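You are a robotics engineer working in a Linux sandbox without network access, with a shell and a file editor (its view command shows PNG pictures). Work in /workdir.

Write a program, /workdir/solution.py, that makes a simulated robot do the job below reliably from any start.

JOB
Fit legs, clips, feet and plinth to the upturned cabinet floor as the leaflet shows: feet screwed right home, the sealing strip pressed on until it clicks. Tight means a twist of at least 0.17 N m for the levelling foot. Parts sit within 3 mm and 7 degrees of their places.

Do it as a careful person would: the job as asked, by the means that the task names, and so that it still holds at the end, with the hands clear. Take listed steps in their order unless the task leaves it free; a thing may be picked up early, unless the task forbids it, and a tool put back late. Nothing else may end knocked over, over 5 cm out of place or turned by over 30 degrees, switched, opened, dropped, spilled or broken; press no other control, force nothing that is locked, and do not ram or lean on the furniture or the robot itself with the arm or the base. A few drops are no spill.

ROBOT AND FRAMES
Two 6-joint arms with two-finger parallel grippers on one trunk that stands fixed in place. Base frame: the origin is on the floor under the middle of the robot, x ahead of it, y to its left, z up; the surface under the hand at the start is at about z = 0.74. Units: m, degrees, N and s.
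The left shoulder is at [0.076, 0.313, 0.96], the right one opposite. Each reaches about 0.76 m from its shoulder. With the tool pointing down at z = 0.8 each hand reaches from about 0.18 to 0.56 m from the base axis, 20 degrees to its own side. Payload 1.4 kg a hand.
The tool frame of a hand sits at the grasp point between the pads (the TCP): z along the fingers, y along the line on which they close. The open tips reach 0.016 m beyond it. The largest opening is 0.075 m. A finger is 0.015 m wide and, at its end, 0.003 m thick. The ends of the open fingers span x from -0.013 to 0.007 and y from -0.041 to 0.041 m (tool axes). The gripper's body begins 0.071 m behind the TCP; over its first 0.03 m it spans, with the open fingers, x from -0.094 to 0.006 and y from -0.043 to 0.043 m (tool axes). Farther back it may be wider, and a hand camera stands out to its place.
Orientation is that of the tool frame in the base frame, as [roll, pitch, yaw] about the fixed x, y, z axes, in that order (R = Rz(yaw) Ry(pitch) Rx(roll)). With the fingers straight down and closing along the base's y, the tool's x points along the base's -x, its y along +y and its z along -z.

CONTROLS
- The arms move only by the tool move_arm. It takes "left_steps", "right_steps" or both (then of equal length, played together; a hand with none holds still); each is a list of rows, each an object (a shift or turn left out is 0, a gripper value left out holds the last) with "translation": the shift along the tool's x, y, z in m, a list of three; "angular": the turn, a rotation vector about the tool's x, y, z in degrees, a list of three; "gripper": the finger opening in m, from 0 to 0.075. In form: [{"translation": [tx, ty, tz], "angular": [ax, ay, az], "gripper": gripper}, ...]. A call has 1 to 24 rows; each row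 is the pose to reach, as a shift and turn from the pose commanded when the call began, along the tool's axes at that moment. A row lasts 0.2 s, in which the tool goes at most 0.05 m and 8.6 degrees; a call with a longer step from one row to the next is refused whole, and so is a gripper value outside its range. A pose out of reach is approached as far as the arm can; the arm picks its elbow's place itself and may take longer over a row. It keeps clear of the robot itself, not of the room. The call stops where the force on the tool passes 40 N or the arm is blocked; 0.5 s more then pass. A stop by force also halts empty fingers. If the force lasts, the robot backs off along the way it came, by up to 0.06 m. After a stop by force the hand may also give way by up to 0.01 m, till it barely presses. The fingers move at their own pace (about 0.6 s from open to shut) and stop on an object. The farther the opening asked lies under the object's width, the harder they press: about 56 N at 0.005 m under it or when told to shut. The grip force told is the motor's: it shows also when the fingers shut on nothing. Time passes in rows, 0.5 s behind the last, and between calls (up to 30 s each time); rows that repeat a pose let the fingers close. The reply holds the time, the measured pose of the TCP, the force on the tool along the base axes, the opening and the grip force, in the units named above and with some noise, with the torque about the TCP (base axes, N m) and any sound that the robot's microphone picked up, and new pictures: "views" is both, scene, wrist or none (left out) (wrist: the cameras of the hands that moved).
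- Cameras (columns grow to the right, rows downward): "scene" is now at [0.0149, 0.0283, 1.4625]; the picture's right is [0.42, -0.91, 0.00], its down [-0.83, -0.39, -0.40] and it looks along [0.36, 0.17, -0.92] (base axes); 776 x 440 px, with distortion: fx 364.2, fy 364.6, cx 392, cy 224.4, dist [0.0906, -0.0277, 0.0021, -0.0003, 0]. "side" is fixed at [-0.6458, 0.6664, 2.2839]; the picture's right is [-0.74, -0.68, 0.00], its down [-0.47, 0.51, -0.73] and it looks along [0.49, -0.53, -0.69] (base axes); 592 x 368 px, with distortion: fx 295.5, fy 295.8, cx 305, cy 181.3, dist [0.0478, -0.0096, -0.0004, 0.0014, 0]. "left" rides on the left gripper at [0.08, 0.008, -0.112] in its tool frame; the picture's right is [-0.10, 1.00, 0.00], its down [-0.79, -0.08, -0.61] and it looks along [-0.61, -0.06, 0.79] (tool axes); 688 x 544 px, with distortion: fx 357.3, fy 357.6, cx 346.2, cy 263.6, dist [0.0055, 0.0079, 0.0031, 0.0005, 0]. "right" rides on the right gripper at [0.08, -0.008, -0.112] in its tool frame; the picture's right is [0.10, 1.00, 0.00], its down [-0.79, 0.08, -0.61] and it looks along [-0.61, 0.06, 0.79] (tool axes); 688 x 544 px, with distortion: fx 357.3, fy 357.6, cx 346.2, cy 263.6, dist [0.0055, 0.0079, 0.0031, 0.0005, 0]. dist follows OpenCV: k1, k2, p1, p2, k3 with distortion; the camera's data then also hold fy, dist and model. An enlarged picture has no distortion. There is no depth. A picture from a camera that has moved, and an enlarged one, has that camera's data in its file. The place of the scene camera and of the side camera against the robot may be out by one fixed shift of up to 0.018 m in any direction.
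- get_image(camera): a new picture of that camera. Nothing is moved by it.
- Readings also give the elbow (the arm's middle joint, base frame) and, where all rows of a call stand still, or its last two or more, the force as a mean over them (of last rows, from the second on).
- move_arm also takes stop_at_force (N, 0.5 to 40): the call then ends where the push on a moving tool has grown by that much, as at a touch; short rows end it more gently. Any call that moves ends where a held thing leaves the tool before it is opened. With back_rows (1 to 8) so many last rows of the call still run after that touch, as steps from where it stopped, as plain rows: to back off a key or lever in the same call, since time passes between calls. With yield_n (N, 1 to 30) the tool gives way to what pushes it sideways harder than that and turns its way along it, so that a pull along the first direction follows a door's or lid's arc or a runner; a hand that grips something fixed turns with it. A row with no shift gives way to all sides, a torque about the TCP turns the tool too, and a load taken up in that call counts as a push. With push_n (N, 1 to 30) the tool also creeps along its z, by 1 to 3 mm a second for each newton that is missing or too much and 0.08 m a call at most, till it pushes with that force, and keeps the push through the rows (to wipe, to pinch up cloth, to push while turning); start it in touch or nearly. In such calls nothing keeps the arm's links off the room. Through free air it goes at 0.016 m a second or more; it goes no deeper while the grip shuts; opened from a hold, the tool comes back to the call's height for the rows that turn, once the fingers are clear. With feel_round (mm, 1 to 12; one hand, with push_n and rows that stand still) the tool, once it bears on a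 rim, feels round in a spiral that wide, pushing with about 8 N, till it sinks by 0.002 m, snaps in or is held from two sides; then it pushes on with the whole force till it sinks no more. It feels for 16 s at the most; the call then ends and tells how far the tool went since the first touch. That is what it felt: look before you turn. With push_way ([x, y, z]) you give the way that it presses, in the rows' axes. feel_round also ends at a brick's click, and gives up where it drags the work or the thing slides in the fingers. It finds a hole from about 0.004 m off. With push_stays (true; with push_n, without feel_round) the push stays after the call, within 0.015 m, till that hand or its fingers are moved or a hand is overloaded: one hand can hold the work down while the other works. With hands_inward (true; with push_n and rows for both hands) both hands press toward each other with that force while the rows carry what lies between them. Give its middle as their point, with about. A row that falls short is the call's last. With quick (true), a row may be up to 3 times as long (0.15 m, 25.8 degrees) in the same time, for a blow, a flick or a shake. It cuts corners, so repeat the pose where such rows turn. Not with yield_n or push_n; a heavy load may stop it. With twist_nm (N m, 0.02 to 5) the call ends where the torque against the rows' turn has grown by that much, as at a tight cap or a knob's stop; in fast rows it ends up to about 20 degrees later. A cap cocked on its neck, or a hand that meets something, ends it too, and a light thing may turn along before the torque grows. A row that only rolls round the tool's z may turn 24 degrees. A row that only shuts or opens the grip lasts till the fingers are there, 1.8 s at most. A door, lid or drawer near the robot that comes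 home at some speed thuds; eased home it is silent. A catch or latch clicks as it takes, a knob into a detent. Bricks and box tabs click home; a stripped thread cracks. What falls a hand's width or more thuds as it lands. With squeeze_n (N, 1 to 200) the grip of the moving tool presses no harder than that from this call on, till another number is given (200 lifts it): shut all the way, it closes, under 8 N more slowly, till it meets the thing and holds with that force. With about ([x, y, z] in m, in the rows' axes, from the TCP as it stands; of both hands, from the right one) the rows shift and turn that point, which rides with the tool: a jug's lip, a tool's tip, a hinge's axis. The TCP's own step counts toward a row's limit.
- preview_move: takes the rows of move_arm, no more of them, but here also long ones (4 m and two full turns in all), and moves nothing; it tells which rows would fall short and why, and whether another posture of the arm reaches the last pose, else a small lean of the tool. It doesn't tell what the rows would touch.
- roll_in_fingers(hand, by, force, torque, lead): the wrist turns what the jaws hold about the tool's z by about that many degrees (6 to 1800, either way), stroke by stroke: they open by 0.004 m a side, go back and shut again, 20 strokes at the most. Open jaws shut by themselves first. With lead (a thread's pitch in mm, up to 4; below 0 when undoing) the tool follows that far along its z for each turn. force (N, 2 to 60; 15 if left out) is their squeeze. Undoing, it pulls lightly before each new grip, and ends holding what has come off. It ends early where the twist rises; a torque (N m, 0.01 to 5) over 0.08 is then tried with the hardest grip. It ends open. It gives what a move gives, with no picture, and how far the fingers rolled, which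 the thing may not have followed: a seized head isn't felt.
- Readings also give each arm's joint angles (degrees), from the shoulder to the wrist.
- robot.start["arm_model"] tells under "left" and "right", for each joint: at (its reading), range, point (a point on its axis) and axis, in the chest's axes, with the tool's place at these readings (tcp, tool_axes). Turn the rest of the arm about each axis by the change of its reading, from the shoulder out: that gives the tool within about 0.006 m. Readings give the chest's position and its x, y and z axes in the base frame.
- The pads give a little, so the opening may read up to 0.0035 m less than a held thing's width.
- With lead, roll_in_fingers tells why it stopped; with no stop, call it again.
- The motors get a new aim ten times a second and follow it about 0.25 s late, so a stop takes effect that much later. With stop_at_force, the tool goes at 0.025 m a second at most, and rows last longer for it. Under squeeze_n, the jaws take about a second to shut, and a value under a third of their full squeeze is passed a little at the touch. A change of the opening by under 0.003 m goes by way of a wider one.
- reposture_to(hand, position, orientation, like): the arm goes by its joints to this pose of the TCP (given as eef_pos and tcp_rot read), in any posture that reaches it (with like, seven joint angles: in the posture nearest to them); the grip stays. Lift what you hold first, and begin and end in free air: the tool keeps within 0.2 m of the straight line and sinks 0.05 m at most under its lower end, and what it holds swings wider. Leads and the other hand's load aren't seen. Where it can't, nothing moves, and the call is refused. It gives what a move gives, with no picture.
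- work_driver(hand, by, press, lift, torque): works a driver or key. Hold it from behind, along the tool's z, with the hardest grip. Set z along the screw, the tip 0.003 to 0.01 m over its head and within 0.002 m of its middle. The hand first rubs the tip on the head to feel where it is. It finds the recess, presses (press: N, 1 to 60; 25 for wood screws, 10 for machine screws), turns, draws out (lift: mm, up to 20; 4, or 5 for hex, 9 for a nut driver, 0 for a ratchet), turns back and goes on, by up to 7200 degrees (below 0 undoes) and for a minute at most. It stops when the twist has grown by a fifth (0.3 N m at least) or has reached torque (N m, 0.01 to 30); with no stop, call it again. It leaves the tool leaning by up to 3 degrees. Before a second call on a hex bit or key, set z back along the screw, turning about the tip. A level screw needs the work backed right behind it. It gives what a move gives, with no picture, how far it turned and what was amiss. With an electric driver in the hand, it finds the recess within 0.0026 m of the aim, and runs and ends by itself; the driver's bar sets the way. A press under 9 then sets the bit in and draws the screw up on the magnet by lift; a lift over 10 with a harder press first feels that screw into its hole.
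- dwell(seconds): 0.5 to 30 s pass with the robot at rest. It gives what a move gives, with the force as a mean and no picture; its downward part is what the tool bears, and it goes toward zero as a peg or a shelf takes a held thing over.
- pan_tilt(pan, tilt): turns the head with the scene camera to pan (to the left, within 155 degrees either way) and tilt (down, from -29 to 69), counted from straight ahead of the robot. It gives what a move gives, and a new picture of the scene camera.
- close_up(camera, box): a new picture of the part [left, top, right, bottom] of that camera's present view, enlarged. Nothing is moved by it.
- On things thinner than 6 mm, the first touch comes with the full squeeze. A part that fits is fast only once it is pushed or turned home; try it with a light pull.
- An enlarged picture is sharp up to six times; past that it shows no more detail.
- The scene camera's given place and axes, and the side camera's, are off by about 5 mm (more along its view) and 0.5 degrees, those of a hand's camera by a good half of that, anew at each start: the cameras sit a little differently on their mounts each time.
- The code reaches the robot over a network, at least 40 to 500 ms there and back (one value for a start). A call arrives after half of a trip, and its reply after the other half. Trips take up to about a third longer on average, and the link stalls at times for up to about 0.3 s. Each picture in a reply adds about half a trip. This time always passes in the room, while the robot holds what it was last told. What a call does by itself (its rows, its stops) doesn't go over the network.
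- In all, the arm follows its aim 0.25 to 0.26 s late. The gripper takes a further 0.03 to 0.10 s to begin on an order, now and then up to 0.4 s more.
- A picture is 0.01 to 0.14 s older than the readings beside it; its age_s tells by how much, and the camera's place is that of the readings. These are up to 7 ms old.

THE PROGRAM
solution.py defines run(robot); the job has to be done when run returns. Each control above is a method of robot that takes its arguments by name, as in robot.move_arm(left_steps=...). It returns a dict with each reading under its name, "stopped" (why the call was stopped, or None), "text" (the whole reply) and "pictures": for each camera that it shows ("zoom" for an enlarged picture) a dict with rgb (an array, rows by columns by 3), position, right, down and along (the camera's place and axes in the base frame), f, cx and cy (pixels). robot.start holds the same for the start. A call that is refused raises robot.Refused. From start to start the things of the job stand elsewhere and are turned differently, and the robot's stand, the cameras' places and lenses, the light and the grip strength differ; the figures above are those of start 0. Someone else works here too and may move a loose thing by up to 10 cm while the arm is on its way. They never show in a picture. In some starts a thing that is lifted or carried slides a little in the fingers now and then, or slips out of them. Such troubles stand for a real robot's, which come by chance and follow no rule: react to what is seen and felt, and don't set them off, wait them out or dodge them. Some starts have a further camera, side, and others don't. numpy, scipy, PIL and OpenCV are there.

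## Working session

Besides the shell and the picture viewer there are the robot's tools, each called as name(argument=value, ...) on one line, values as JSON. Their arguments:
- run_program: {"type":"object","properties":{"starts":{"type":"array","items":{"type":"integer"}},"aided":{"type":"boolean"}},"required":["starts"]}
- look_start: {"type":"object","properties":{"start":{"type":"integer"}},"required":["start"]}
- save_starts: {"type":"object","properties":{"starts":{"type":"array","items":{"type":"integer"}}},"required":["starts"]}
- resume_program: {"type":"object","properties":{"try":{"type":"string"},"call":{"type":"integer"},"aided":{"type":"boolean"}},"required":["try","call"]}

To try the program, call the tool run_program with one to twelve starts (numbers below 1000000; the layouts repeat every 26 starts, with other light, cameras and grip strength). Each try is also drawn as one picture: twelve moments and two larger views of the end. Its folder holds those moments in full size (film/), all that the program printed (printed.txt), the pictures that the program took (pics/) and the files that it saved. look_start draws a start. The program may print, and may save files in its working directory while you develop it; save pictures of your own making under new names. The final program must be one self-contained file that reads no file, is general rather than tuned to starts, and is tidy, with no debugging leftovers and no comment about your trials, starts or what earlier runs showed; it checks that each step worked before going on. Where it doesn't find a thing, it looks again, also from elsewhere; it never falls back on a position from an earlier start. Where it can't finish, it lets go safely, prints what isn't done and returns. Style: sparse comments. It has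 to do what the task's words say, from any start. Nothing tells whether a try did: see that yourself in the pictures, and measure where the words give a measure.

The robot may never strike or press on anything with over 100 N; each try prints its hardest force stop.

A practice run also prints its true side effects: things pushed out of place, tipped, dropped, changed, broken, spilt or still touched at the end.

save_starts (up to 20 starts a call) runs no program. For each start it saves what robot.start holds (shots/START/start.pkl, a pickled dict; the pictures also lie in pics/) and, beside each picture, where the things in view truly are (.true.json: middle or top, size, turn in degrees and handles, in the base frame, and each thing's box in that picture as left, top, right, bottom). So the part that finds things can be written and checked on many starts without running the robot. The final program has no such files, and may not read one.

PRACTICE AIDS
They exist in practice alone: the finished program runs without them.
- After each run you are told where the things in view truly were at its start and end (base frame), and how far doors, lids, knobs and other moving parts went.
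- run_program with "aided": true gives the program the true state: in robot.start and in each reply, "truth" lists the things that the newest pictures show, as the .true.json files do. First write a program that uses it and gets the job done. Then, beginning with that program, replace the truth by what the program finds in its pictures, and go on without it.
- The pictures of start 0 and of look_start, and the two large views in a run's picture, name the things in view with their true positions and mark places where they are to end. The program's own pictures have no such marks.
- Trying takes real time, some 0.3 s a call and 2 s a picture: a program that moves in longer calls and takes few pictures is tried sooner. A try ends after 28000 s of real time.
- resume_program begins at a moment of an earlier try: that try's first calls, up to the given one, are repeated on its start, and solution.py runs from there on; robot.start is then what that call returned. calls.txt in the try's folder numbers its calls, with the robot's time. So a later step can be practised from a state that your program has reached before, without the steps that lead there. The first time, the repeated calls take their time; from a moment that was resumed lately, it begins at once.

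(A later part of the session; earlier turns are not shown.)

run_program(starts=[25,0,2,6,7,8,9,10,14,17,18,22], aided=true)

```text
start 25: the program ran to its end; ended at 1762 s after 821 calls; force stops 0; side effects: none; picture: runs/028_start25/film.png
truly, at the start (base frame, m): cabinet floor middle [0.509, 0.255, 0.759], turned -92.0 degrees; cabinet leg middle [0.66, 0.41, 0.765], turned -163.0 degrees; plinth clip middle [0.337, 0.495, 0.762], turned 16.0 degrees; cabinet leg middle [0.578, 0.038, 0.801], turned -91.0 degrees; plinth clip middle [0.267, 0.044, 0.75], turned 90.0 degrees; cabinet leg middle [0.4, 0.426, 0.759], turned -77.0 degrees; cabinet leg middle [0.391, 0.013, 0.799], turned -104.0 degrees; plinth middle [0.492, 0.774, 0.754], turned 1.0 degrees; levelling foot middle [0.626, 0.546, 0.767], turned -85.0 degrees; levelling foot middle [0.625, -0.097, 0.767], turned -42.0 degrees; levelling foot middle [0.362, 0.608, 0.767], turned -3.0 degrees; levelling foot middle [0.523, -0.207, 0.755], turned -32.0 degrees; sealing strip middle [0.415, -0.112, 0.759], turned 176.0 degrees; parts board middle [0.462, -0.046, 0.755], turned -91.0 degrees; parts board middle [0.485, 0.574, 0.756], turned -89.0 degrees
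truly, at the end (base frame, m): cabinet floor middle [0.51, 0.255, 0.759], turned -92.0 degrees; cabinet leg middle [0.586, 0.147, 0.808], turned -2.0 degrees; plinth clip middle [0.428, 0.363, 0.792], turned -94.0 degrees; cabinet leg middle [0.594, 0.357, 0.808], turned -94.0 degrees; plinth clip middle [0.42, 0.153, 0.792], turned -93.0 degrees; cabinet leg middle [0.426, 0.153, 0.808], turned 87.0 degrees; cabinet leg middle [0.434, 0.362, 0.808], turned -93.0 degrees; plinth middle [0.393, 0.259, 0.808], turned -93.0 degrees; levelling foot middle [0.594, 0.357, 0.856], turned -72.0 degrees; levelling foot middle [0.586, 0.147, 0.856], turned -146.0 degrees; levelling foot middle [0.434, 0.362, 0.856], turned -100.0 degrees; levelling foot middle [0.426, 0.153, 0.856], turned -44.0 degrees; sealing strip middle [0.388, 0.259, 0.856], turned 87.0 degrees
[98 281] TROUBLE the leg is not where it was 
All parts are fitted.
[821 1761] END cpu 261 mem 378

start 0: the program ran to its end; ended at 1460 s after 687 calls; force stops 0; side effects: none; picture: runs/028_start0/film.png
truly, at the start (base frame, m): cabinet floor middle [0.352, 0.265, 0.759], turned -88.0 degrees; cabinet leg middle [0.529, 0.561, 0.787], turned 120.0 degrees; plinth clip middle [0.212, 0.585, 0.762], turned -68.0 degrees; cabinet leg middle [0.469, 0.013, 0.799], turned -153.0 degrees; plinth clip middle [0.197, 0.08, 0.758], turned 91.0 degrees; cabinet leg middle [0.407, 0.442, 0.76], turned 108.0 degrees; cabinet leg middle [0.285, 0.043, 0.8], turned 146.0 degrees; plinth middle [0.32, 0.663, 0.802], turned -179.0 degrees; levelling foot middle [0.324, 0.725, 0.755], turned 2.0 degrees; levelling foot middle [0.355, -0.203, 0.755], turned 159.0 degrees; levelling foot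 middle [0.361, 0.6, 0.767], turned -4.0 degrees; levelling foot middle [0.203, 0.0, 0.767], turned 112.0 degrees; sealing strip middle [0.308, -0.14, 0.759], turned 1.0 degrees; parts board middle [0.307, -0.055, 0.755], turned -89.0 degrees; parts board middle [0.321, 0.581, 0.756], turned -89.0 degrees
truly, at the end (base frame, m): cabinet floor middle [0.351, 0.265, 0.759], turned -88.0 degrees; cabinet leg middle [0.435, 0.163, 0.808], turned 91.0 degrees; plinth clip middle [0.262, 0.368, 0.792], turned -89.0 degrees; cabinet leg middle [0.268, 0.367, 0.808], turned -178.0 degrees; plinth clip middle [0.268, 0.158, 0.792], turned -88.0 degrees; cabinet leg middle [0.274, 0.157, 0.808], turned 2.0 degrees; cabinet leg middle [0.428, 0.373, 0.808], turned -88.0 degrees; plinth middle [0.234, 0.26, 0.808], turned -88.0 degrees; levelling foot middle [0.428, 0.373, 0.856], turned -86.0 degrees; levelling foot middle [0.435, 0.163, 0.856], turned -138.0 degrees; levelling foot middle [0.268, 0.367, 0.856], turned 173.0 degrees; levelling foot middle [0.274, 0.157, 0.856], turned 161.0 degrees; sealing strip middle [0.228, 0.26, 0.856], turned -89.0 degrees; parts board middle [0.321, 0.58, 0.756], turned -89.0 degrees
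[180 450] TROUBLE the fingers did not shut on the clip as they should 
All parts are fitted.
[687 1460] END cpu 279 mem 358

start 2: the program ran to its end; ended at 1503 s after 708 calls; force stops 0; side effects: none; picture: runs/028_start2/film.png
truly, at the start (base frame, m): cabinet floor middle [0.395, 0.26, 0.759], turned -90.0 degrees; cabinet leg middle [0.431, 0.436, 0.76], turned -89.0 degrees; plinth clip middle [0.223, 0.555, 0.762], turned -100.0 degrees; cabinet leg middle [0.442, -0.023, 0.768], turned -95.0 degrees; plinth clip middle [0.211, 0.084, 0.759], turned -26.0 degrees; cabinet leg middle [0.334, 0.608, 0.799], turned -151.0 degrees; cabinet leg middle [0.332, 0.068, 0.799], turned -153.0 degrees; plinth middle [0.415, 0.786, 0.754], turned 163.0 degrees; levelling foot middle [0.456, 0.596, 0.767], turned 142.0 degrees; levelling foot middle [0.284, -0.078, 0.767], turned 103.0 degrees; levelling foot middle [0.262, 0.621, 0.767], turned 85.0 degrees; levelling foot middle [0.461, -0.194, 0.761], turned -81.0 degrees; sealing strip middle [0.375, -0.135, 0.759], turned 0.0 degrees; parts board middle [0.375, -0.05, 0.755], turned -90.0 degrees; parts board middle [0.377, 0.583, 0.756], turned -96.0 degrees
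truly, at the end (base frame, m): cabinet floor middle [0.395, 0.26, 0.759], turned -90.0 degrees; cabinet leg middle [0.475, 0.155, 0.808], turned -90.0 degrees; plinth clip middle [0.308, 0.155, 0.792], turned -90.0 degrees; cabinet leg middle [0.314, 0.155, 0.808], turned 0.0 degrees; plinth clip middle [0.309, 0.366, 0.792], turned -92.0 degrees; cabinet leg middle [0.475, 0.365, 0.808], turned 179.0 degrees; cabinet leg middle [0.315, 0.365, 0.808], turned -92.0 degrees; plinth middle [0.277, 0.262, 0.808], turned -90.0 degrees; levelling foot middle [0.475, 0.365, 0.856], turned 74.0 degrees; levelling foot middle [0.314, 0.155, 0.856], turned 143.0 degrees; levelling foot middle [0.315, 0.365, 0.856], turned 55.0 degrees; levelling foot middle [0.475, 0.155, 0.856], turned 47.0 degrees; sealing strip middle [0.272, 0.262, 0.856], turned -90.0 degrees; parts board middle [0.377, 0.583, 0.756], turned -96.0 degrees
All parts are fitted.
[708 1502] END cpu 226 mem 445

start 6: the program ran to its end; ended at 1651 s after 782 calls; force stops 0; side effects: none; picture: runs/028_start6/film.png
truly, at the start (base frame, m): cabinet floor middle [0.446, 0.241, 0.759], turned -89.0 degrees; cabinet leg middle [0.602, 0.477, 0.787], turned 179.0 degrees; plinth clip middle [0.304, 0.522, 0.762], turned -48.0 degrees; cabinet leg middle [0.503, -0.033, 0.8], turned -107.0 degrees; plinth clip middle [0.289, -0.085, 0.762], turned -174.0 degrees; cabinet leg middle [0.396, 0.447, 0.799], turned 44.0 degrees; cabinet leg middle [0.442, -0.005, 0.801], turned -87.0 degrees; plinth middle [0.47, 0.746, 0.754], turned 173.0 degrees; levelling foot middle [0.518, 0.582, 0.767], turned 120.0 degrees; levelling foot middle [0.405, -0.071, 0.767], turned -2.0 degrees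; levelling foot middle [0.398, 0.536, 0.767], turned -128.0 degrees; levelling foot middle [0.377, 0.021, 0.767], turned 21.0 degrees; sealing strip middle [0.413, -0.209, 0.759], turned -175.0 degrees; parts board middle [0.427, -0.091, 0.755], turned -87.0 degrees; parts board middle [0.426, 0.542, 0.756], turned -91.0 degrees
truly, at the end (base frame, m): cabinet floor middle [0.447, 0.243, 0.759], turned -89.0 degrees; cabinet leg middle [0.368, 0.136, 0.808], turned -89.0 degrees; plinth clip middle [0.359, 0.347, 0.792], turned -89.0 degrees; cabinet leg middle [0.529, 0.139, 0.808], turned -90.0 degrees; plinth clip middle [0.362, 0.136, 0.792], turned -89.0 degrees; cabinet leg middle [0.365, 0.346, 0.808], turned 1.0 degrees; cabinet leg middle [0.526, 0.349, 0.808], turned 1.0 degrees; plinth middle [0.33, 0.241, 0.808], turned -89.0 degrees; levelling foot middle [0.365, 0.346, 0.856], turned -60.0 degrees; levelling foot middle [0.529, 0.139, 0.856], turned 51.0 degrees; levelling foot middle [0.526, 0.349, 0.856], turned -157.0 degrees; levelling foot middle [0.368, 0.136, 0.856], turned 40.0 degrees; sealing strip middle [0.324, 0.241, 0.856], turned 91.0 degrees; parts board middle [0.426, 0.542, 0.756], turned -91.0 degrees
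[661 1379] TROUBLE the left arm stopped: stopped in row 9 (left hand): the held thing left
All parts are fitted.
[782 1650] END cpu 210 mem 389

start 7: the program ran to its end; ended at 1887 s after 713 calls; force stops 0; side effects: none; picture: runs/028_start7/film.png
truly, at the start (base frame, m): cabinet floor middle [0.346, 0.151, 0.759], turned -88.0 degrees; cabinet leg middle [0.433, 0.431, 0.768], turned 12.0 degrees; plinth clip middle [0.211, 0.364, 0.762], turned 131.0 degrees; cabinet leg middle [0.447, -0.127, 0.799], turned 162.0 degrees; plinth clip middle [0.28, -0.195, 0.762], turned -40.0 degrees; cabinet leg middle [0.283, 0.347, 0.799], turned 97.0 degrees; cabinet leg middle [0.308, -0.064, 0.799], turned 1.0 degrees; plinth middle [0.325, 0.552, 0.802], turned 180.0 degrees; levelling foot middle [0.563, 0.422, 0.755], turned 133.0 degrees; levelling foot middle [0.521, -0.121, 0.755], turned -76.0 degrees; levelling foot middle [0.316, 0.457, 0.767], turned -94.0 degrees; levelling foot middle [0.389, -0.311, 0.761], turned 75.0 degrees; sealing strip middle [0.343, -0.255, 0.759], turned 2.0 degrees; parts board middle [0.325, 0.47, 0.756], turned -90.0 degrees; parts board middle [0.34, -0.17, 0.755], turned -88.0 degrees
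truly, at the end (base frame, m): cabinet floor middle [0.346, 0.151, 0.759], turned -88.0 degrees; cabinet leg middle [0.43, 0.049, 0.808], turned 92.0 degrees; plinth clip middle [0.257, 0.253, 0.792], turned -90.0 degrees; cabinet leg middle [0.27, 0.044, 0.808], turned -178.0 degrees; plinth clip middle [0.264, 0.044, 0.792], turned -88.0 degrees; cabinet leg middle [0.422, 0.259, 0.808], turned 1.0 degrees; cabinet leg middle [0.262, 0.253, 0.808], turned 91.0 degrees; plinth middle [0.229, 0.149, 0.808], turned -88.0 degrees; levelling foot middle [0.262, 0.253, 0.856], turned 148.0 degrees; levelling foot middle [0.43, 0.049, 0.856], turned -64.0 degrees; levelling foot middle [0.422, 0.259, 0.856], turned 154.0 degrees; levelling foot middle [0.27, 0.044, 0.856], turned -162.0 degrees; sealing strip middle [0.223, 0.148, 0.856], turned 92.0 degrees; parts board middle [0.325, 0.47, 0.756], turned -90.0 degrees
[511 1370] TROUBLE the foot is not where it was 
All parts are fitted.
[713 1883] END cpu 228 mem 442

start 8: the program ran to its end; ended at 1706 s after 780 calls; force stops 0; side effects: none; picture: runs/028_start8/film.png
truly, at the start (base frame, m): cabinet floor middle [0.458, 0.149, 0.759], turned -93.0 degrees; cabinet leg middle [0.598, 0.486, 0.799], turned -158.0 degrees; plinth clip middle [0.342, 0.384, 0.762], turned 141.0 degrees; cabinet leg middle [0.676, -0.11, 0.787], turned -30.0 degrees; plinth clip middle [0.389, -0.153, 0.762], turned 152.0 degrees; cabinet leg middle [0.574, 0.437, 0.768], turned -171.0 degrees; cabinet leg middle [0.512, -0.074, 0.801], turned -93.0 degrees; plinth middle [0.482, 0.558, 0.802], turned -177.0 degrees; levelling foot middle [0.424, 0.49, 0.767], turned 33.0 degrees; levelling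 foot middle [0.643, -0.249, 0.767], turned 88.0 degrees; levelling foot middle [0.444, 0.379, 0.767], turned -8.0 degrees; levelling foot middle [0.509, -0.156, 0.767], turned -93.0 degrees; sealing strip middle [0.41, -0.274, 0.759], turned 23.0 degrees; parts board middle [0.488, -0.158, 0.755], turned -93.0 degrees; parts board middle [0.487, 0.476, 0.756], turned -87.0 degrees
truly, at the end (base frame, m): cabinet floor middle [0.459, 0.149, 0.759], turned -93.0 degrees; cabinet leg middle [0.385, 0.259, 0.808], turned 177.0 degrees; plinth clip middle [0.378, 0.258, 0.792], turned -93.0 degrees; cabinet leg middle [0.533, 0.04, 0.808], turned -5.0 degrees; plinth clip middle [0.366, 0.049, 0.792], turned -93.0 degrees; cabinet leg middle [0.545, 0.25, 0.808], turned -5.0 degrees; cabinet leg middle [0.372, 0.049, 0.808], turned -93.0 degrees; plinth middle [0.342, 0.155, 0.808], turned -93.0 degrees; levelling foot middle [0.545, 0.25, 0.856], turned -165.0 degrees; levelling foot middle [0.533, 0.04, 0.856], turned 88.0 degrees; levelling foot middle [0.385, 0.259, 0.856], turned -25.0 degrees; levelling foot middle [0.372, 0.049, 0.856], turned -72.0 degrees; sealing strip middle [0.337, 0.155, 0.856], turned 87.0 degrees
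All parts are fitted.
[780 1704] END cpu 174 mem 389

start 9: the program ran to its end; ended at 1652 s after 711 calls; force stops 0; side effects: none; picture: runs/028_start9/film.png
truly, at the start (base frame, m): cabinet floor middle [0.405, 0.213, 0.759], turned 88.0 degrees; cabinet leg middle [0.477, 0.525, 0.799], turned -34.0 degrees; plinth clip middle [0.312, 0.433, 0.762], turned -85.0 degrees; cabinet leg middle [0.487, -0.06, 0.768], turned 56.0 degrees; plinth clip middle [0.362, -0.045, 0.762], turned -93.0 degrees; cabinet leg middle [0.392, 0.408, 0.799], turned -46.0 degrees; cabinet leg middle [0.408, 0.054, 0.77], turned -168.0 degrees; plinth middle [0.425, 0.602, 0.802], turned 180.0 degrees; levelling foot middle [0.391, 0.514, 0.767], turned -59.0 degrees; levelling foot middle [0.634, -0.12, 0.755], turned 0.0 degrees; levelling foot middle [0.385, 0.684, 0.755], turned -166.0 degrees; levelling foot middle [0.425, -0.247, 0.755], turned 68.0 degrees; sealing strip middle [0.443, -0.189, 0.759], turned 2.0 degrees; parts board middle [0.44, -0.104, 0.755], turned -88.0 degrees; parts board middle [0.425, 0.52, 0.756], turned -90.0 degrees
truly, at the end (base frame, m): cabinet floor middle [0.405, 0.213, 0.759], turned 88.0 degrees; cabinet leg middle [0.329, 0.321, 0.808], turned -92.0 degrees; plinth clip middle [0.496, 0.314, 0.792], turned 87.0 degrees; cabinet leg middle [0.321, 0.111, 0.808], turned -94.0 degrees; plinth clip middle [0.486, 0.104, 0.792], turned 86.0 degrees; cabinet leg middle [0.49, 0.314, 0.808], turned -93.0 degrees; cabinet leg middle [0.481, 0.105, 0.808], turned 176.0 degrees; plinth middle [0.522, 0.208, 0.808], turned 87.0 degrees; levelling foot middle [0.329, 0.321, 0.856], turned -60.0 degrees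; levelling foot middle [0.481, 0.105, 0.856], turned 41.0 degrees; levelling foot middle [0.49, 0.314, 0.856], turned 174.0 degrees; levelling foot middle [0.321, 0.111, 0.856], turned 33.0 degrees; sealing strip middle [0.528, 0.208, 0.856], turned -93.0 degrees; parts board middle [0.425, 0.52, 0.756], turned -90.0 degrees
[149 402] TROUBLE the fingers did not shut on the clip as they should 
All parts are fitted.
[711 1649] END cpu 201 mem 396

start 10: the program ran to its end; ended at 1610 s after 731 calls; force stops 0; side effects: none; picture: runs/028_start10/film.png
truly, at the start (base frame, m): cabinet floor middle [0.461, 0.153, 0.759], turned -92.0 degrees; cabinet leg middle [0.617, 0.478, 0.787], turned 5.0 degrees; plinth clip middle [0.344, 0.477, 0.762], turned 134.0 degrees; cabinet leg middle [0.589, -0.054, 0.799], turned 5.0 degrees; plinth clip middle [0.284, -0.073, 0.762], turned 114.0 degrees; cabinet leg middle [0.48, 0.37, 0.8], turned -17.0 degrees; cabinet leg middle [0.471, -0.013, 0.761], turned 78.0 degrees; plinth middle [0.504, 0.578, 0.802], turned 77.0 degrees; levelling foot middle [0.577, 0.383, 0.767], turned 84.0 degrees; levelling foot middle [0.56, -0.171, 0.767], turned -117.0 degrees; levelling foot middle [0.246, 0.303, 0.755], turned -18.0 degrees; levelling foot middle [0.38, -0.171, 0.767], turned 80.0 degrees; sealing strip middle [0.462, -0.277, 0.759], turned -18.0 degrees; parts board middle [0.41, 0.469, 0.756], turned -87.0 degrees; parts board middle [0.425, -0.15, 0.755], turned -90.0 degrees
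truly, at the end (base frame, m): cabinet floor middle [0.461, 0.153, 0.759], turned -92.0 degrees; cabinet leg middle [0.545, 0.256, 0.808], turned -2.0 degrees; plinth clip middle [0.378, 0.261, 0.792], turned -91.0 degrees; cabinet leg middle [0.378, 0.05, 0.808], turned -2.0 degrees; plinth clip middle [0.372, 0.05, 0.792], turned -92.0 degrees; cabinet leg middle [0.384, 0.26, 0.808], turned -1.0 degrees; cabinet leg middle [0.538, 0.046, 0.808], turned -92.0 degrees; plinth middle [0.344, 0.158, 0.808], turned -92.0 degrees; levelling foot middle [0.384, 0.26, 0.856], turned 83.0 degrees; levelling foot middle [0.538, 0.046, 0.856], turned -71.0 degrees; levelling foot middle [0.545, 0.256, 0.856], turned 32.0 degrees; levelling foot middle [0.378, 0.05, 0.856], turned 81.0 degrees; sealing strip middle [0.338, 0.158, 0.856], turned 88.0 degrees; parts board middle [0.41, 0.469, 0.756], turned -87.0 degrees
[659 1482] TROUBLE the right arm stopped: stopped in row 7 (right hand): the held thing le
All parts are fitted.
[731 1608] END cpu 172 mem 363

start 14: the program ran to its end; ended at 1894 s after 849 calls; force stops 0; side effects: none; picture: runs/028_start14/film.png
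truly, at the start (base frame, m): cabinet floor middle [0.501, 0.117, 0.759], turned -92.0 degrees; cabinet leg middle [0.579, 0.406, 0.799], turned 62.0 degrees; plinth clip middle [0.313, 0.292, 0.76], turned -156.0 degrees; cabinet leg middle [0.635, -0.079, 0.799], turned 59.0 degrees; plinth clip middle [0.326, -0.201, 0.762], turned -25.0 degrees; cabinet leg middle [0.411, 0.39, 0.799], turned -160.0 degrees; cabinet leg middle [0.454, -0.155, 0.799], turned -40.0 degrees; plinth middle [0.467, 0.508, 0.802], turned -179.0 degrees; levelling foot middle [0.683, -0.155, 0.755], turned 159.0 degrees; levelling foot middle [0.489, 0.423, 0.767], turned -89.0 degrees; levelling foot middle [0.482, -0.365, 0.755], turned 39.0 degrees; sealing strip middle [0.475, -0.285, 0.759], turned 0.0 degrees; parts board middle [0.468, 0.426, 0.756], turned -89.0 degrees; parts board middle [0.475, -0.2, 0.755], turned -90.0 degrees
truly, at the end (base frame, m): cabinet floor middle [0.502, 0.117, 0.759], turned -92.0 degrees; cabinet leg middle [0.585, 0.22, 0.808], turned -93.0 degrees; plinth clip middle [0.418, 0.224, 0.792], turned -92.0 degrees; cabinet leg middle [0.579, 0.01, 0.808], turned 87.0 degrees; plinth clip middle [0.413, 0.014, 0.792], turned -92.0 degrees; cabinet leg middle [0.424, 0.224, 0.808], turned 178.0 degrees; cabinet leg middle [0.419, 0.014, 0.808], turned -2.0 degrees; plinth middle [0.384, 0.119, 0.808], turned -92.0 degrees; levelling foot middle [0.585, 0.22, 0.856], turned -72.0 degrees; levelling foot middle [0.579, 0.01, 0.856], turned 167.0 degrees; levelling foot middle [0.424, 0.224, 0.856], turned -107.0 degrees; levelling foot middle [0.419, 0.014, 0.856], turned 21.0 degrees; sealing strip middle [0.379, 0.119, 0.856], turned 88.0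 degrees
[156 390] TROUBLE the leg does not go in 
All parts are fitted.
[849 1890] END cpu 165 mem 362

start 17: the program ran to its end; ended at 1493 s after 689 calls; force stops 0; side effects: none; picture: runs/028_start17/film.png
truly, at the start (base frame, m): cabinet floor middle [0.401, 0.252, 0.759], turned -89.0 degrees; cabinet leg middle [0.489, 0.533, 0.799], turned -179.0 degrees; plinth clip middle [0.301, 0.574, 0.762], turned -83.0 degrees; cabinet leg middle [0.458, 0.053, 0.799], turned -23.0 degrees; plinth clip middle [0.208, 0.028, 0.759], turned -84.0 degrees; cabinet leg middle [0.44, 0.413, 0.77], turned -15.0 degrees; cabinet leg middle [0.369, -0.01, 0.8], turned -178.0 degrees; plinth middle [0.375, 0.652, 0.802], turned 180.0 degrees; levelling foot middle [0.367, 0.748, 0.755], turned -49.0 degrees; levelling foot middle [0.58, -0.102, 0.755], turned -146.0 degrees; levelling foot middle [0.416, 0.55, 0.767], turned 80.0 degrees; levelling foot middle [0.572, -0.022, 0.755], turned -101.0 degrees; sealing strip middle [0.373, -0.164, 0.759], turned 154.0 degrees; parts board middle [0.38, -0.056, 0.755], turned -92.0 degrees; parts board middle [0.375, 0.57, 0.756], turned -90.0 degrees
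truly, at the end (base frame, m): cabinet floor middle [0.401, 0.252, 0.759], turned -89.0 degrees; cabinet leg middle [0.48, 0.358, 0.808], turned -179.0 degrees; plinth clip middle [0.313, 0.355, 0.792], turned -89.0 degrees; cabinet leg middle [0.319, 0.356, 0.808], turned 91.0 degrees; plinth clip middle [0.316, 0.145, 0.792], turned -89.0 degrees; cabinet leg middle [0.482, 0.148, 0.808], turned 0.0 degrees; cabinet leg middle [0.322, 0.146, 0.808], turned -179.0 degrees; plinth middle [0.283, 0.249, 0.808], turned -89.0 degrees; levelling foot middle [0.48, 0.358, 0.856], turned 60.0 degrees; levelling foot middle [0.322, 0.146, 0.856], turned -95.0 degrees; levelling foot middle [0.319, 0.356, 0.856], turned 8.0 degrees; levelling foot middle [0.482, 0.148, 0.856], turned -65.0 degrees; sealing strip middle [0.278, 0.249, 0.856], turned 91.0 degrees; parts board middle [0.375, 0.57, 0.756], turned -90.0 degrees
[357 787] TROUBLE the fingers did not get round the foot 
[599 1290] TROUBLE the sealing strip does not hold still 
All parts are fitted.
[689 1492] END cpu 208 mem 345

start 18: the program ran to its end; ended at 1683 s after 783 calls; force stops 0; side effects: none; picture: runs/028_start18/film.png
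truly, at the start (base frame, m): cabinet floor middle [0.502, 0.232, 0.759], turned -92.0 degrees; cabinet leg middle [0.595, 0.49, 0.801], turned -84.0 degrees; plinth clip middle [0.307, 0.436, 0.758], turned 102.0 degrees; cabinet leg middle [0.517, -0.06, 0.768], turned -96.0 degrees; plinth clip middle [0.395, -0.035, 0.762], turned -58.0 degrees; cabinet leg middle [0.439, 0.469, 0.799], turned -100.0 degrees; cabinet leg middle [0.458, -0.126, 0.768], turned 62.0 degrees; plinth middle [0.383, 0.697, 0.801], turned -85.0 degrees; levelling foot middle [0.619, 0.564, 0.767], turned 145.0 degrees; levelling foot middle [0.498, -0.163, 0.767], turned -120.0 degrees; levelling foot middle [0.493, 0.563, 0.767], turned -84.0 degrees; levelling foot middle [0.667, -0.058, 0.755], turned 76.0 degrees; sealing strip middle [0.532, -0.272, 0.747], turned -172.0 degrees; parts board middle [0.473, 0.564, 0.756], turned -84.0 degrees; parts board middle [0.472, -0.107, 0.755], turned -87.0 degrees
truly, at the end (base frame, m): cabinet floor middle [0.502, 0.232, 0.759], turned -92.0 degrees; cabinet leg middle [0.586, 0.334, 0.808], turned -94.0 degrees; plinth clip middle [0.42, 0.341, 0.792], turned -92.0 degrees; cabinet leg middle [0.418, 0.13, 0.808], turned 178.0 degrees; plinth clip middle [0.412, 0.13, 0.792], turned -92.0 degrees; cabinet leg middle [0.425, 0.34, 0.808], turned -92.0 degrees; cabinet leg middle [0.578, 0.124, 0.808], turned 176.0 degrees; plinth middle [0.384, 0.238, 0.808], turned -92.0 degrees; levelling foot middle [0.586, 0.334, 0.856], turned 174.0 degrees; levelling foot middle [0.418, 0.13, 0.856], turned -76.0 degrees; levelling foot middle [0.425, 0.34, 0.856], turned -137.0 degrees; levelling foot middle [0.578, 0.124, 0.856], turned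 82.0 degrees; sealing strip middle [0.378, 0.238, 0.856], turned -92.0 degrees; parts board middle [0.473, 0.564, 0.756], turned -84.0 degrees
[94 259] TROUBLE the fingers did not shut on the leg as they should 
[107 294] TROUBLE the fingers did not shut on the leg as they should 
All parts are fitted.
[783 1681] END cpu 206 mem 378

start 22: the program ran to its end; ended at 1599 s after 832 calls; force stops 0; side effects: none; picture: runs/028_start22/film.png
truly, at the start (base frame, m): cabinet floor middle [0.475, 0.194, 0.759], turned 171.0 degrees; cabinet leg middle [0.617, 0.43, 0.799], turned 142.0 degrees; plinth clip middle [0.314, 0.403, 0.762], turned -1.0 degrees; cabinet leg middle [0.59, -0.065, 0.801], turned -90.0 degrees; plinth clip middle [0.38, -0.106, 0.762], turned 0.0 degrees; cabinet leg middle [0.455, 0.533, 0.799], turned -127.0 degrees; cabinet leg middle [0.495, -0.065, 0.801], turned -90.0 degrees; plinth middle [0.455, 0.588, 0.802], turned 179.0 degrees; levelling foot middle [0.522, 0.423, 0.767], turned 143.0 degrees; levelling foot middle [0.294, -0.015, 0.761], turned 49.0 degrees; levelling foot middle [0.495, 0.655, 0.755], turned -134.0 degrees; levelling foot middle [0.676, -0.104, 0.755], turned 119.0 degrees; sealing strip middle [0.4, -0.25, 0.759], turned -149.0 degrees; parts board middle [0.475, -0.15, 0.755], turned -90.0 degrees; parts board middle [0.454, 0.506, 0.756], turned -91.0 degrees
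truly, at the end (base frame, m): cabinet floor middle [0.475, 0.194, 0.759], turned 171.0 degrees; cabinet leg middle [0.591, 0.257, 0.808], turned 170.0 degrees; plinth clip middle [0.385, 0.294, 0.792], turned 170.0 degrees; cabinet leg middle [0.567, 0.099, 0.808], turned -99.0 degrees; plinth clip middle [0.592, 0.262, 0.792], turned 170.0 degrees; cabinet leg middle [0.384, 0.289, 0.808], turned 170.0 degrees; cabinet leg middle [0.359, 0.131, 0.808], turned 80.0 degrees; plinth middle [0.495, 0.308, 0.808], turned 172.0 degrees; levelling foot middle [0.384, 0.289, 0.856], turned 145.0 degrees; levelling foot middle [0.591, 0.257, 0.856], turned 150.0 degrees; levelling foot middle [0.567, 0.099, 0.856], turned -151.0 degrees; levelling foot middle [0.359, 0.131, 0.856], turned 122.0 degrees; sealing strip middle [0.496, 0.313, 0.856], turned 172.0 degrees; parts board middle [0.454, 0.506, 0.756], turned -91.0 degrees
[175 383] TROUBLE the fingers did not shut on the clip as they should 
All parts are fitted.
[832 1598] END cpu 211 mem 406
```

```bash
cd /workdir && python3 tools/verdict.py 028; cat tools/verdict.py; for s in 0 10 9 17 14; do echo == $s; grep -a "INSPECT plinth\|INSPECT seal\|plinth seat\|leave\|  last\|  push\|  press\|FITTED pl\|FITTED seal" runs/028_start$s/out.txt | cut -c1-170; done; ls runs/028_start0 | grep -v "^d[0-9]\|^cp"
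```

```text
028_start0 OK  leg 0.8 clip 1.5 foot 0.8 linth [ 0.9 -0.8] strip [ 0.7 -0.9] troubles 1 t 1460 
028_start2 OK  leg 1.0 clip 1.4 foot 1.0 linth [-2.  -1.7] strip [-2.  -0.8] troubles 0 t 1502 
028_start6 OK  leg 1.0 clip 1.4 foot 1.1 linth [-0.  -0.7] strip [-0.1 -0.8] troubles 1 t 1650 
028_start7 OK  leg 0.8 clip 1.1 foot 0.8 linth [-2.1 -0.6] strip [-1.3 -0.8] troubles 1 t 1883 
028_start8 OK  leg 1.7 clip 2.1 foot 1.8 linth [ 0.1 -0.8] strip [0.4 0.1] troubles 0 t 1704 
028_start9 OK  leg 1.8 clip 2.0 foot 1.8 linth [-0.9 -0.8] strip [-0.7 -0.9] troubles 1 t 1649 
028_start10 OK  leg 1.1 clip 1.2 foot 1.1 linth [-0.9 -0.8] strip [-0.7 -0.9] troubles 1 t 1608 
028_start14 OK  leg 1.9 clip 2.3 foot 1.9 linth [ 2.1 -1.6] strip [ 2.3 -0.8] troubles 1 t 1890 
028_start17 OK  leg 0.9 clip 1.4 foot 0.9 linth [ 0.9 -1.7] strip [ 0.9 -0.8] troubles 2 t 1492 
028_start18 OK  leg 0.8 clip 1.2 foot 0.8 linth [-1.9 -1.8] strip [-1.7 -1.9] troubles 2 t 1681 
028_start22 OK  leg 0.9 clip 1.2 foot 0.9 linth [-1.9  0.6] strip [-2.1  1.4] troubles 1 t 1598 
028_start25 OK  leg 0.8 clip 0.9 foot 0.8 linth [ 0.1 -0.7] strip [0.3 0.1] troubles 1 t 1761 
# verdict.py NNN [starts] -> strict check of each run's end state against the last truth in its log
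exec(open('/workdir/exp/lib.py').read())
import re
def verdict(run):
    L=load(run,False); txt=open(f'/workdir/runs/{run}/out.txt').read(); bad=[]; info=[]
    seen=[e['truth'] for e in L if e.get('truth') and e['pictures']]
    last=[t for t in seen if any(x['name']=='cabinet floor' for x in t)]
    T=max(last[-6:],key=len); f=next(x for x in T if x['name']=='cabinet floor'); M=inv(truth_pose(f,FLOOR))
    def things(name): return [(apply(M,np.array(t['centre']))*1e3,(t['yaw']-f['yaw']+180)%360-180,t['tilt']) for t in T if t['name']==name]
    want={'cabinet leg':[(x,y,68) for x,y in SOCKETS],'plinth clip':[(x,y-5.65,51.5) for x,y in SOCKETS[:2]],'levelling foot':[(x,y,115.8) for x,y in SOCKETS],'plinth':[(0,-116.35,68)],'sealing strip':[(0,-122.2,116)]}
    for name,spots in want.items():
        got=things(name); worst=0
        for s in spots:
            if not got: bad.append('no '+name); continue
            p,yaw,tilt=min(got,key=lambda g:np.linalg.norm(g[0]-s)); d=p-s; worst=max(worst,np.linalg.norm(d))
            if np.linalg.norm(d)>3.2 or abs(d[2])>1.6 or (tilt>5 and not(name=='plinth clip' and tilt>175)): bad.append('%s d%s tilt %d'%(name,d.round(1),tilt))
            if name in('plinth','sealing strip'): info.append('%s %s'%(name[-5:],d[:2].round(1)))
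        if name not in('plinth','sealing strip'): info.append('%s %.1f'%(name[-4:].strip(),worst))
    if not any('snap' in e.get('text','').lower().split('truth')[0] for e in L): bad.append('NO SNAP')
    print(run,'OK ' if not bad else 'BAD',' '.join(info),'troubles',txt.count('TROUBLE'),'t %.0f'%max(e.get('t',0) for e in L),bad or '',flush=True)
for n in sys.argv[1:]:
    for p in sorted(glob.glob(f'/workdir/runs/{n}*' if '_' not in n else f'/workdir/runs/{n}'),key=lambda p:int(p.split('start')[-1])):
        try: verdict(os.path.basename(p))
        except Exception as e: print(p,'error',repr(e))
== 0
[642 1385]   last [-0.25 -1.25 -0.33] F [ 0.6  1.8 -2.8] M [0.06 0.   0.07]
[645 1388] INSPECT plinth [ 1.63  0.21 -0.29] truth: d [0. 1. 0.] tilt 0/1
[645 1388] FITTED plinth truth: d [ 0. -1. -0.] tilt 0/0
[669 1441] plinth seat [ 0.    0.   -0.55  1.38  0.51 -0.  ] 0.94 54 truth: d [-0.  0.  0.] tilt 0/0
[674 1448]   leave [1.98 0.99 1.39] True
[678 1452]   last [ 0.07  1.12 -0.24] F [ 0.3  1.1 -0.8] M [-0.19  0.02  0.04]
[681 1455] INSPECT sealing strip [ 1.02 -1.07  2.06] truth: d [ 0.  0. -2.] tilt 0/1
[681 1455] FITTED sealing strip truth: d [-1. -1. -0.] tilt 0/0
== 10
[643 1443]   last [-1.2   0.99 -0.06] F [ 0.3 -0.4 -2.1] M [ 0.01 -0.03  0.01]
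[646 1447] INSPECT plinth [-2.42  0.01 -0.26] truth: d [ 0. -0.  0.] tilt 0/0
[646 1447] FITTED plinth truth: d [0. 2. 0.] tilt 0/0
[690 1536] plinth seat [ 0.    0.   -0.4  -2.3   0.21  0.  ] 0.95 78 truth: d [-0. -0. -0.] tilt 0/0
[696 1547]   push [ 0.75  0.57 -1.79] F [ 0.4 -0.9 16.7] ['heard: snap']
[696 1547]   leave [-1.62  0.79 -1.79] True
[700 1552]   last [ 1.17  0.27 -1.36] F [-2.2 -1.  -3.6] M [-0.01 -0.01 -0.02]
[703 1556] INSPECT sealing strip [ 1.79 -1.05  1.77] truth: d [ 0. -1. -2.] tilt 0/1
[717 1589]   leave [ 2.59 -0.66  4.65] True
[721 1596]   last [-0.66  0.04  0.3 ] F [ 1.1 -2.   0.6] M [ 0.4  -0.06  0.03]
[724 1600] INSPECT sealing strip [-0.33 -1.25  2.52] truth: d [ 0.  0. -3.] tilt 0/1
[724 1600] FITTED sealing strip truth: d [-1.  1.  0.] tilt 0/0
== 9
[649 1501]   last [-0.28 -0.57  2.  ] F [1.4 0.8 0.8] M [-0.36  0.01  0.01]
[652 1506] INSPECT plinth [-2.31  0.33 -0.38] truth: d [ 0. -2.  0.] tilt 0/0
[652 1506] FITTED plinth truth: d [-0. -4. -0.] tilt 0/0
[691 1621] plinth seat [ 0.    0.    0.37 -2.34  0.32 -0.  ] 0.88 57 truth: d [ 0. -2. -0.] tilt 0/0
[697 1632]   push [-0.21  0.73 -1.61] F [ 1.2 -0.8 14.8] ['heard: snap']
[697 1632]   leave [-2.5   1.01 -1.61] True
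[701 1637]   last [-0.42  0.09 -1.13] F [-0.4  0.3 -2.5] M [0.21 0.   0.02]
[704 1641] INSPECT sealing strip [ 0.18 -0.68  0.53] truth: d [ 0. -1. -1.] tilt 0/0
[704 1641] FITTED sealing strip truth: d [ 1. -1.  0.] tilt 0/0
== 17
[579 1234]   last [-0.21  0.14  0.12] F [ 0.1  0.6 -2.5] M [-0.02  0.    0.02]
[582 1237] INSPECT plinth [2.5  0.04 0.52] truth: d [ 0.  1. -1.] tilt 0/1
[582 1237] FITTED plinth truth: d [ 0. -2.  0.] tilt 0/0
[654 1439] plinth seat [ 0.   -0.    0.04  2.16  0.76 -0.  ] 0.94 70 truth: d [-0.  0.  0.] tilt 0/0
[660 1449]   push [-0.23  1.57 -1.39] F [0.  4.1 8.8] ['heard: snap']
[664 1453] INSPECT sealing strip [2.15 0.31 1.12] truth: d [-0.  0. -1.] tilt 0/1
[675 1475]   leave [ 1.91 -0.12  4.95] True
[679 1481]   last [-1.04  0.7  -0.02] F [-0.4 -0.1 -3.8] M [ 0.   -0.04  0.04]
[682 1484] INSPECT sealing strip [ 0.65 -0.42  1.78] truth: d [-0. -0. -2.] tilt 1/1
[682 1484] FITTED sealing strip truth: d [-1. -1.  0.] tilt 1/0
== 14
[792 1774]   last [-1.12  0.52  0.24] F [ 0.8 -1.7 -2.3] M [ 0.12 -0.04  0.04]
[795 1778] INSPECT plinth [-2.77  0.18  0.13] truth: d [ 0. -1. -0.] tilt 0/1
[795 1778] FITTED plinth truth: d [0. 2. 0.] tilt 0/0
[814 1828] plinth seat [ 0.   -0.   -0.51 -2.9   0.7  -0.  ] 0.89 80 truth: d [-1. -1. -0.] tilt 0/0
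[823 1842] INSPECT sealing strip [-3.15  0.46  0.6 ] truth: d [-0. -0. -1.] tilt 0/1
[835 1871]   leave [-3.19  0.12  4.33] True
[839 1878]   last [-0.5   0.62 -0.25] F [ 2.4 -1.  -0.3] M [ 0.33 -0.08 -0.04]
[842 1882] INSPECT sealing strip [1.54 0.14 1.6 ] truth: d [-1. -1. -2.] tilt 1/1
[842 1882] FITTED sealing strip truth: d [-1. -2. -0.] tilt 1/0
calls.txt
film
film.png
log.pkl
out.txt
pics
printed.txt
solution.py
```

```bash
cd /workdir && for s in 2 7 18 22 6 8 25; do echo == $s; grep -a "INSPECT plinth\|INSPECT seal\|plinth seat\|leave\|  last\|  press" runs/028_start$s/out.txt | cut -c1-120; done; grep -a "TROUBLE" runs/028_*/out.txt | cut -c1-220
```

```text
== 2
[667 1423]   last [-0.48  0.09 -1.18] F [ 0.4  0.4 -1.8] M [-0.01  0.04  0.02]
[670 1426] INSPECT plinth [-0.12 -0.57 -0.74] truth: d [-1. -0.  1.] tilt 0/0
[692 1483] plinth seat [-0.   -0.   -0.31 -0.15 -0.4  -0.  ] 0.97 74 truth: d [-1. -0.  0.] tilt 0/0
[697 1491]   leave [ 0.13 -0.18  0.36] False
[701 1495] INSPECT sealing strip [-1.5  -0.85  1.34] truth: d [ 0.  0. -1.] tilt 0/1
== 7
[673 1801]   last [ 0.4  -0.02  0.88] F [ 0.2  0.5 -2.7] M [-0.04 -0.01  0.01]
[676 1806] INSPECT plinth [-1.16 -0.38 -0.26] truth: d [-0. -0.  0.] tilt 0/0
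[698 1860] plinth seat [-0.   -0.   -0.32 -1.13 -0.2  -0.  ] 0.93 42 truth: d [-0. -0.  0.] tilt 0/0
[703 1870]   leave [-1.19  0.92 -0.34] False
[707 1876] INSPECT sealing strip [-1.36 -0.9   1.53] truth: d [ 0. -0. -2.] tilt 0/0
== 18
[730 1576]   last [-0.29  0.82  0.3 ] F [-0.7  0.  -3.4] M [-0.04  0.03  0.03]
[733 1580] INSPECT plinth [-0.89 -0.99  0.19] truth: d [-1.  0. -0.] tilt 0/1
[767 1662] plinth seat [-0.   -0.   -0.12 -1.04 -0.41 -0.  ] 0.94 78 truth: d [-1. -0.  0.] tilt 0/0
[772 1669]   leave [0.14 2.22 1.71] False
[776 1674] INSPECT sealing strip [-1.01 -1.53  2.37] truth: d [-0.  1. -2.] tilt 0/1
== 22
[772 1480]   last [-0.53 -0.12  0.56] F [-0.8  0.  -2.4] M [ 0.02 -0.04 -0.01]
[775 1484] INSPECT plinth [-0.79  0.98 -0.26] truth: d [0. 0. 0.] tilt 0/0
[816 1579] plinth seat [-0.    0.    0.19 -0.58  1.08 -0.  ] 0.85 81 truth: d [0. 0. 0.] tilt 0/0
[822 1588]   leave [-0.43  0.39 -1.16] False
[826 1594] INSPECT sealing strip [-1.58  1.15  0.55] truth: d [ 1. -0. -1.] tilt 0/0
== 6
[722 1520]   last [0.79 0.08 0.12] F [-1.4 -0.3 -4.1] M [-0.12  0.01  0.  ]
[725 1524] INSPECT plinth [-0.57 -0.63 -0.41] truth: d [-0.  0.  0.] tilt 0/0
[766 1630] plinth seat [-0.   -0.   -0.   -0.6  -0.38 -0.  ] 0.89 82 truth: d [-0.  0.  0.] tilt 0/0
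[771 1638]   leave [0.4  2.2  0.91] False
[775 1642] INSPECT sealing strip [-0.23 -0.8   1.58] truth: d [-0. -0. -2.] tilt 0/1
== 8
[719 1574]   last [-0.22 -0.42  0.11] F [ 2.4 -1.3 -2.5] M [ 0.05 -0.02  0.02]
[722 1578] INSPECT plinth [-1.4  -0.65 -0.92] truth: d [-1.  0.  1.] tilt 0/1
[761 1678] plinth seat [-0.   -0.   -0.15 -1.38 -0.34 -0.  ] 0.99 72 truth: d [-2.  1.  0.] tilt 0/0
[767 1689]   leave [-1.96  0.29 -1.12] True
[771 1694]   last [ 0.34 -0.27  0.54] F [-2.  -2.7 -1.9] M [0.09 0.   0.01]
[774 1698] INSPECT sealing strip [0.87 0.85 1.36] truth: d [-1.  1. -1.] tilt 2/1
== 25
[784 1698]   last [-0.91  0.86 -0.17] F [ 0.5  0.2 -2.9] M [ 0.01 -0.01  0.07]
[787 1702] INSPECT plinth [ 0.5  0.4 -0.2] truth: d [-1.  0.  0.] tilt 0/0
[805 1742] plinth seat [-0.   -0.   -0.65  0.49  0.61 -0.  ] 0.87 99 truth: d [-1.  0.  0.] tilt 0/0
[810 1749]   leave [ 1.18 -0.23  0.23] False
[814 1754] INSPECT sealing strip [0.44 0.08 1.24] truth: d [ 0.  0. -1.] tilt 0/0
runs/028_start0/out.txt:[180 450] TROUBLE the fingers did not shut on the clip as they should <- advance:2315 fetch:2354 take:2371 shut:2391
runs/028_start10/out.txt:[659 1482] TROUBLE the right arm stopped: stopped in row 7 (right hand): the held thing left the tool; the commanded pose is now the measured one <- advance:2315 fetch:2354 take:2378 withdraw:103
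runs/028_start14/out.txt:[156 390] TROUBLE the leg does not go in <- advance:2309 deliver:2469 insert:2563 lower:2597
runs/028_start17/out.txt:[357 787] TROUBLE the fingers did not get round the foot <- advance:2315 fetch:2354 take:2370
runs/028_start17/out.txt:[599 1290] TROUBLE the sealing strip does not hold still <- advance:2315 fetch:2356
runs/028_start18/out.txt:[94 259] TROUBLE the fingers did not shut on the leg as they should <- advance:2309 deliver:2469 hand_over:2526 shut:2391
runs/028_start18/out.txt:[107 294] TROUBLE the fingers did not shut on the leg as they should <- advance:2309 deliver:2469 hand_over:2526 shut:2391
runs/028_start22/out.txt:[175 383] TROUBLE the fingers did not shut on the clip as they should <- advance:2315 fetch:2354 take:2371 shut:2391
runs/028_start25/out.txt:[98 281] TROUBLE the leg is not where it was <- advance:2315 fetch:2330 visit:2001 examine:1986
runs/028_start6/out.txt:[661 1379] TROUBLE the left arm stopped: stopped in row 9 (left hand): the held thing left the tool; the commanded pose is now the measured one <- advance:2309 deliver:2469 insert:2548 travel:1722
runs/028_start7/out.txt:[511 1370] TROUBLE the foot is not where it was <- advance:2315 fetch:2352 examine:1986
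runs/028_start9/out.txt:[149 402] TROUBLE the fingers did not shut on the clip as they should <- advance:2315 fetch:2354 take:2371 shut:2391
```

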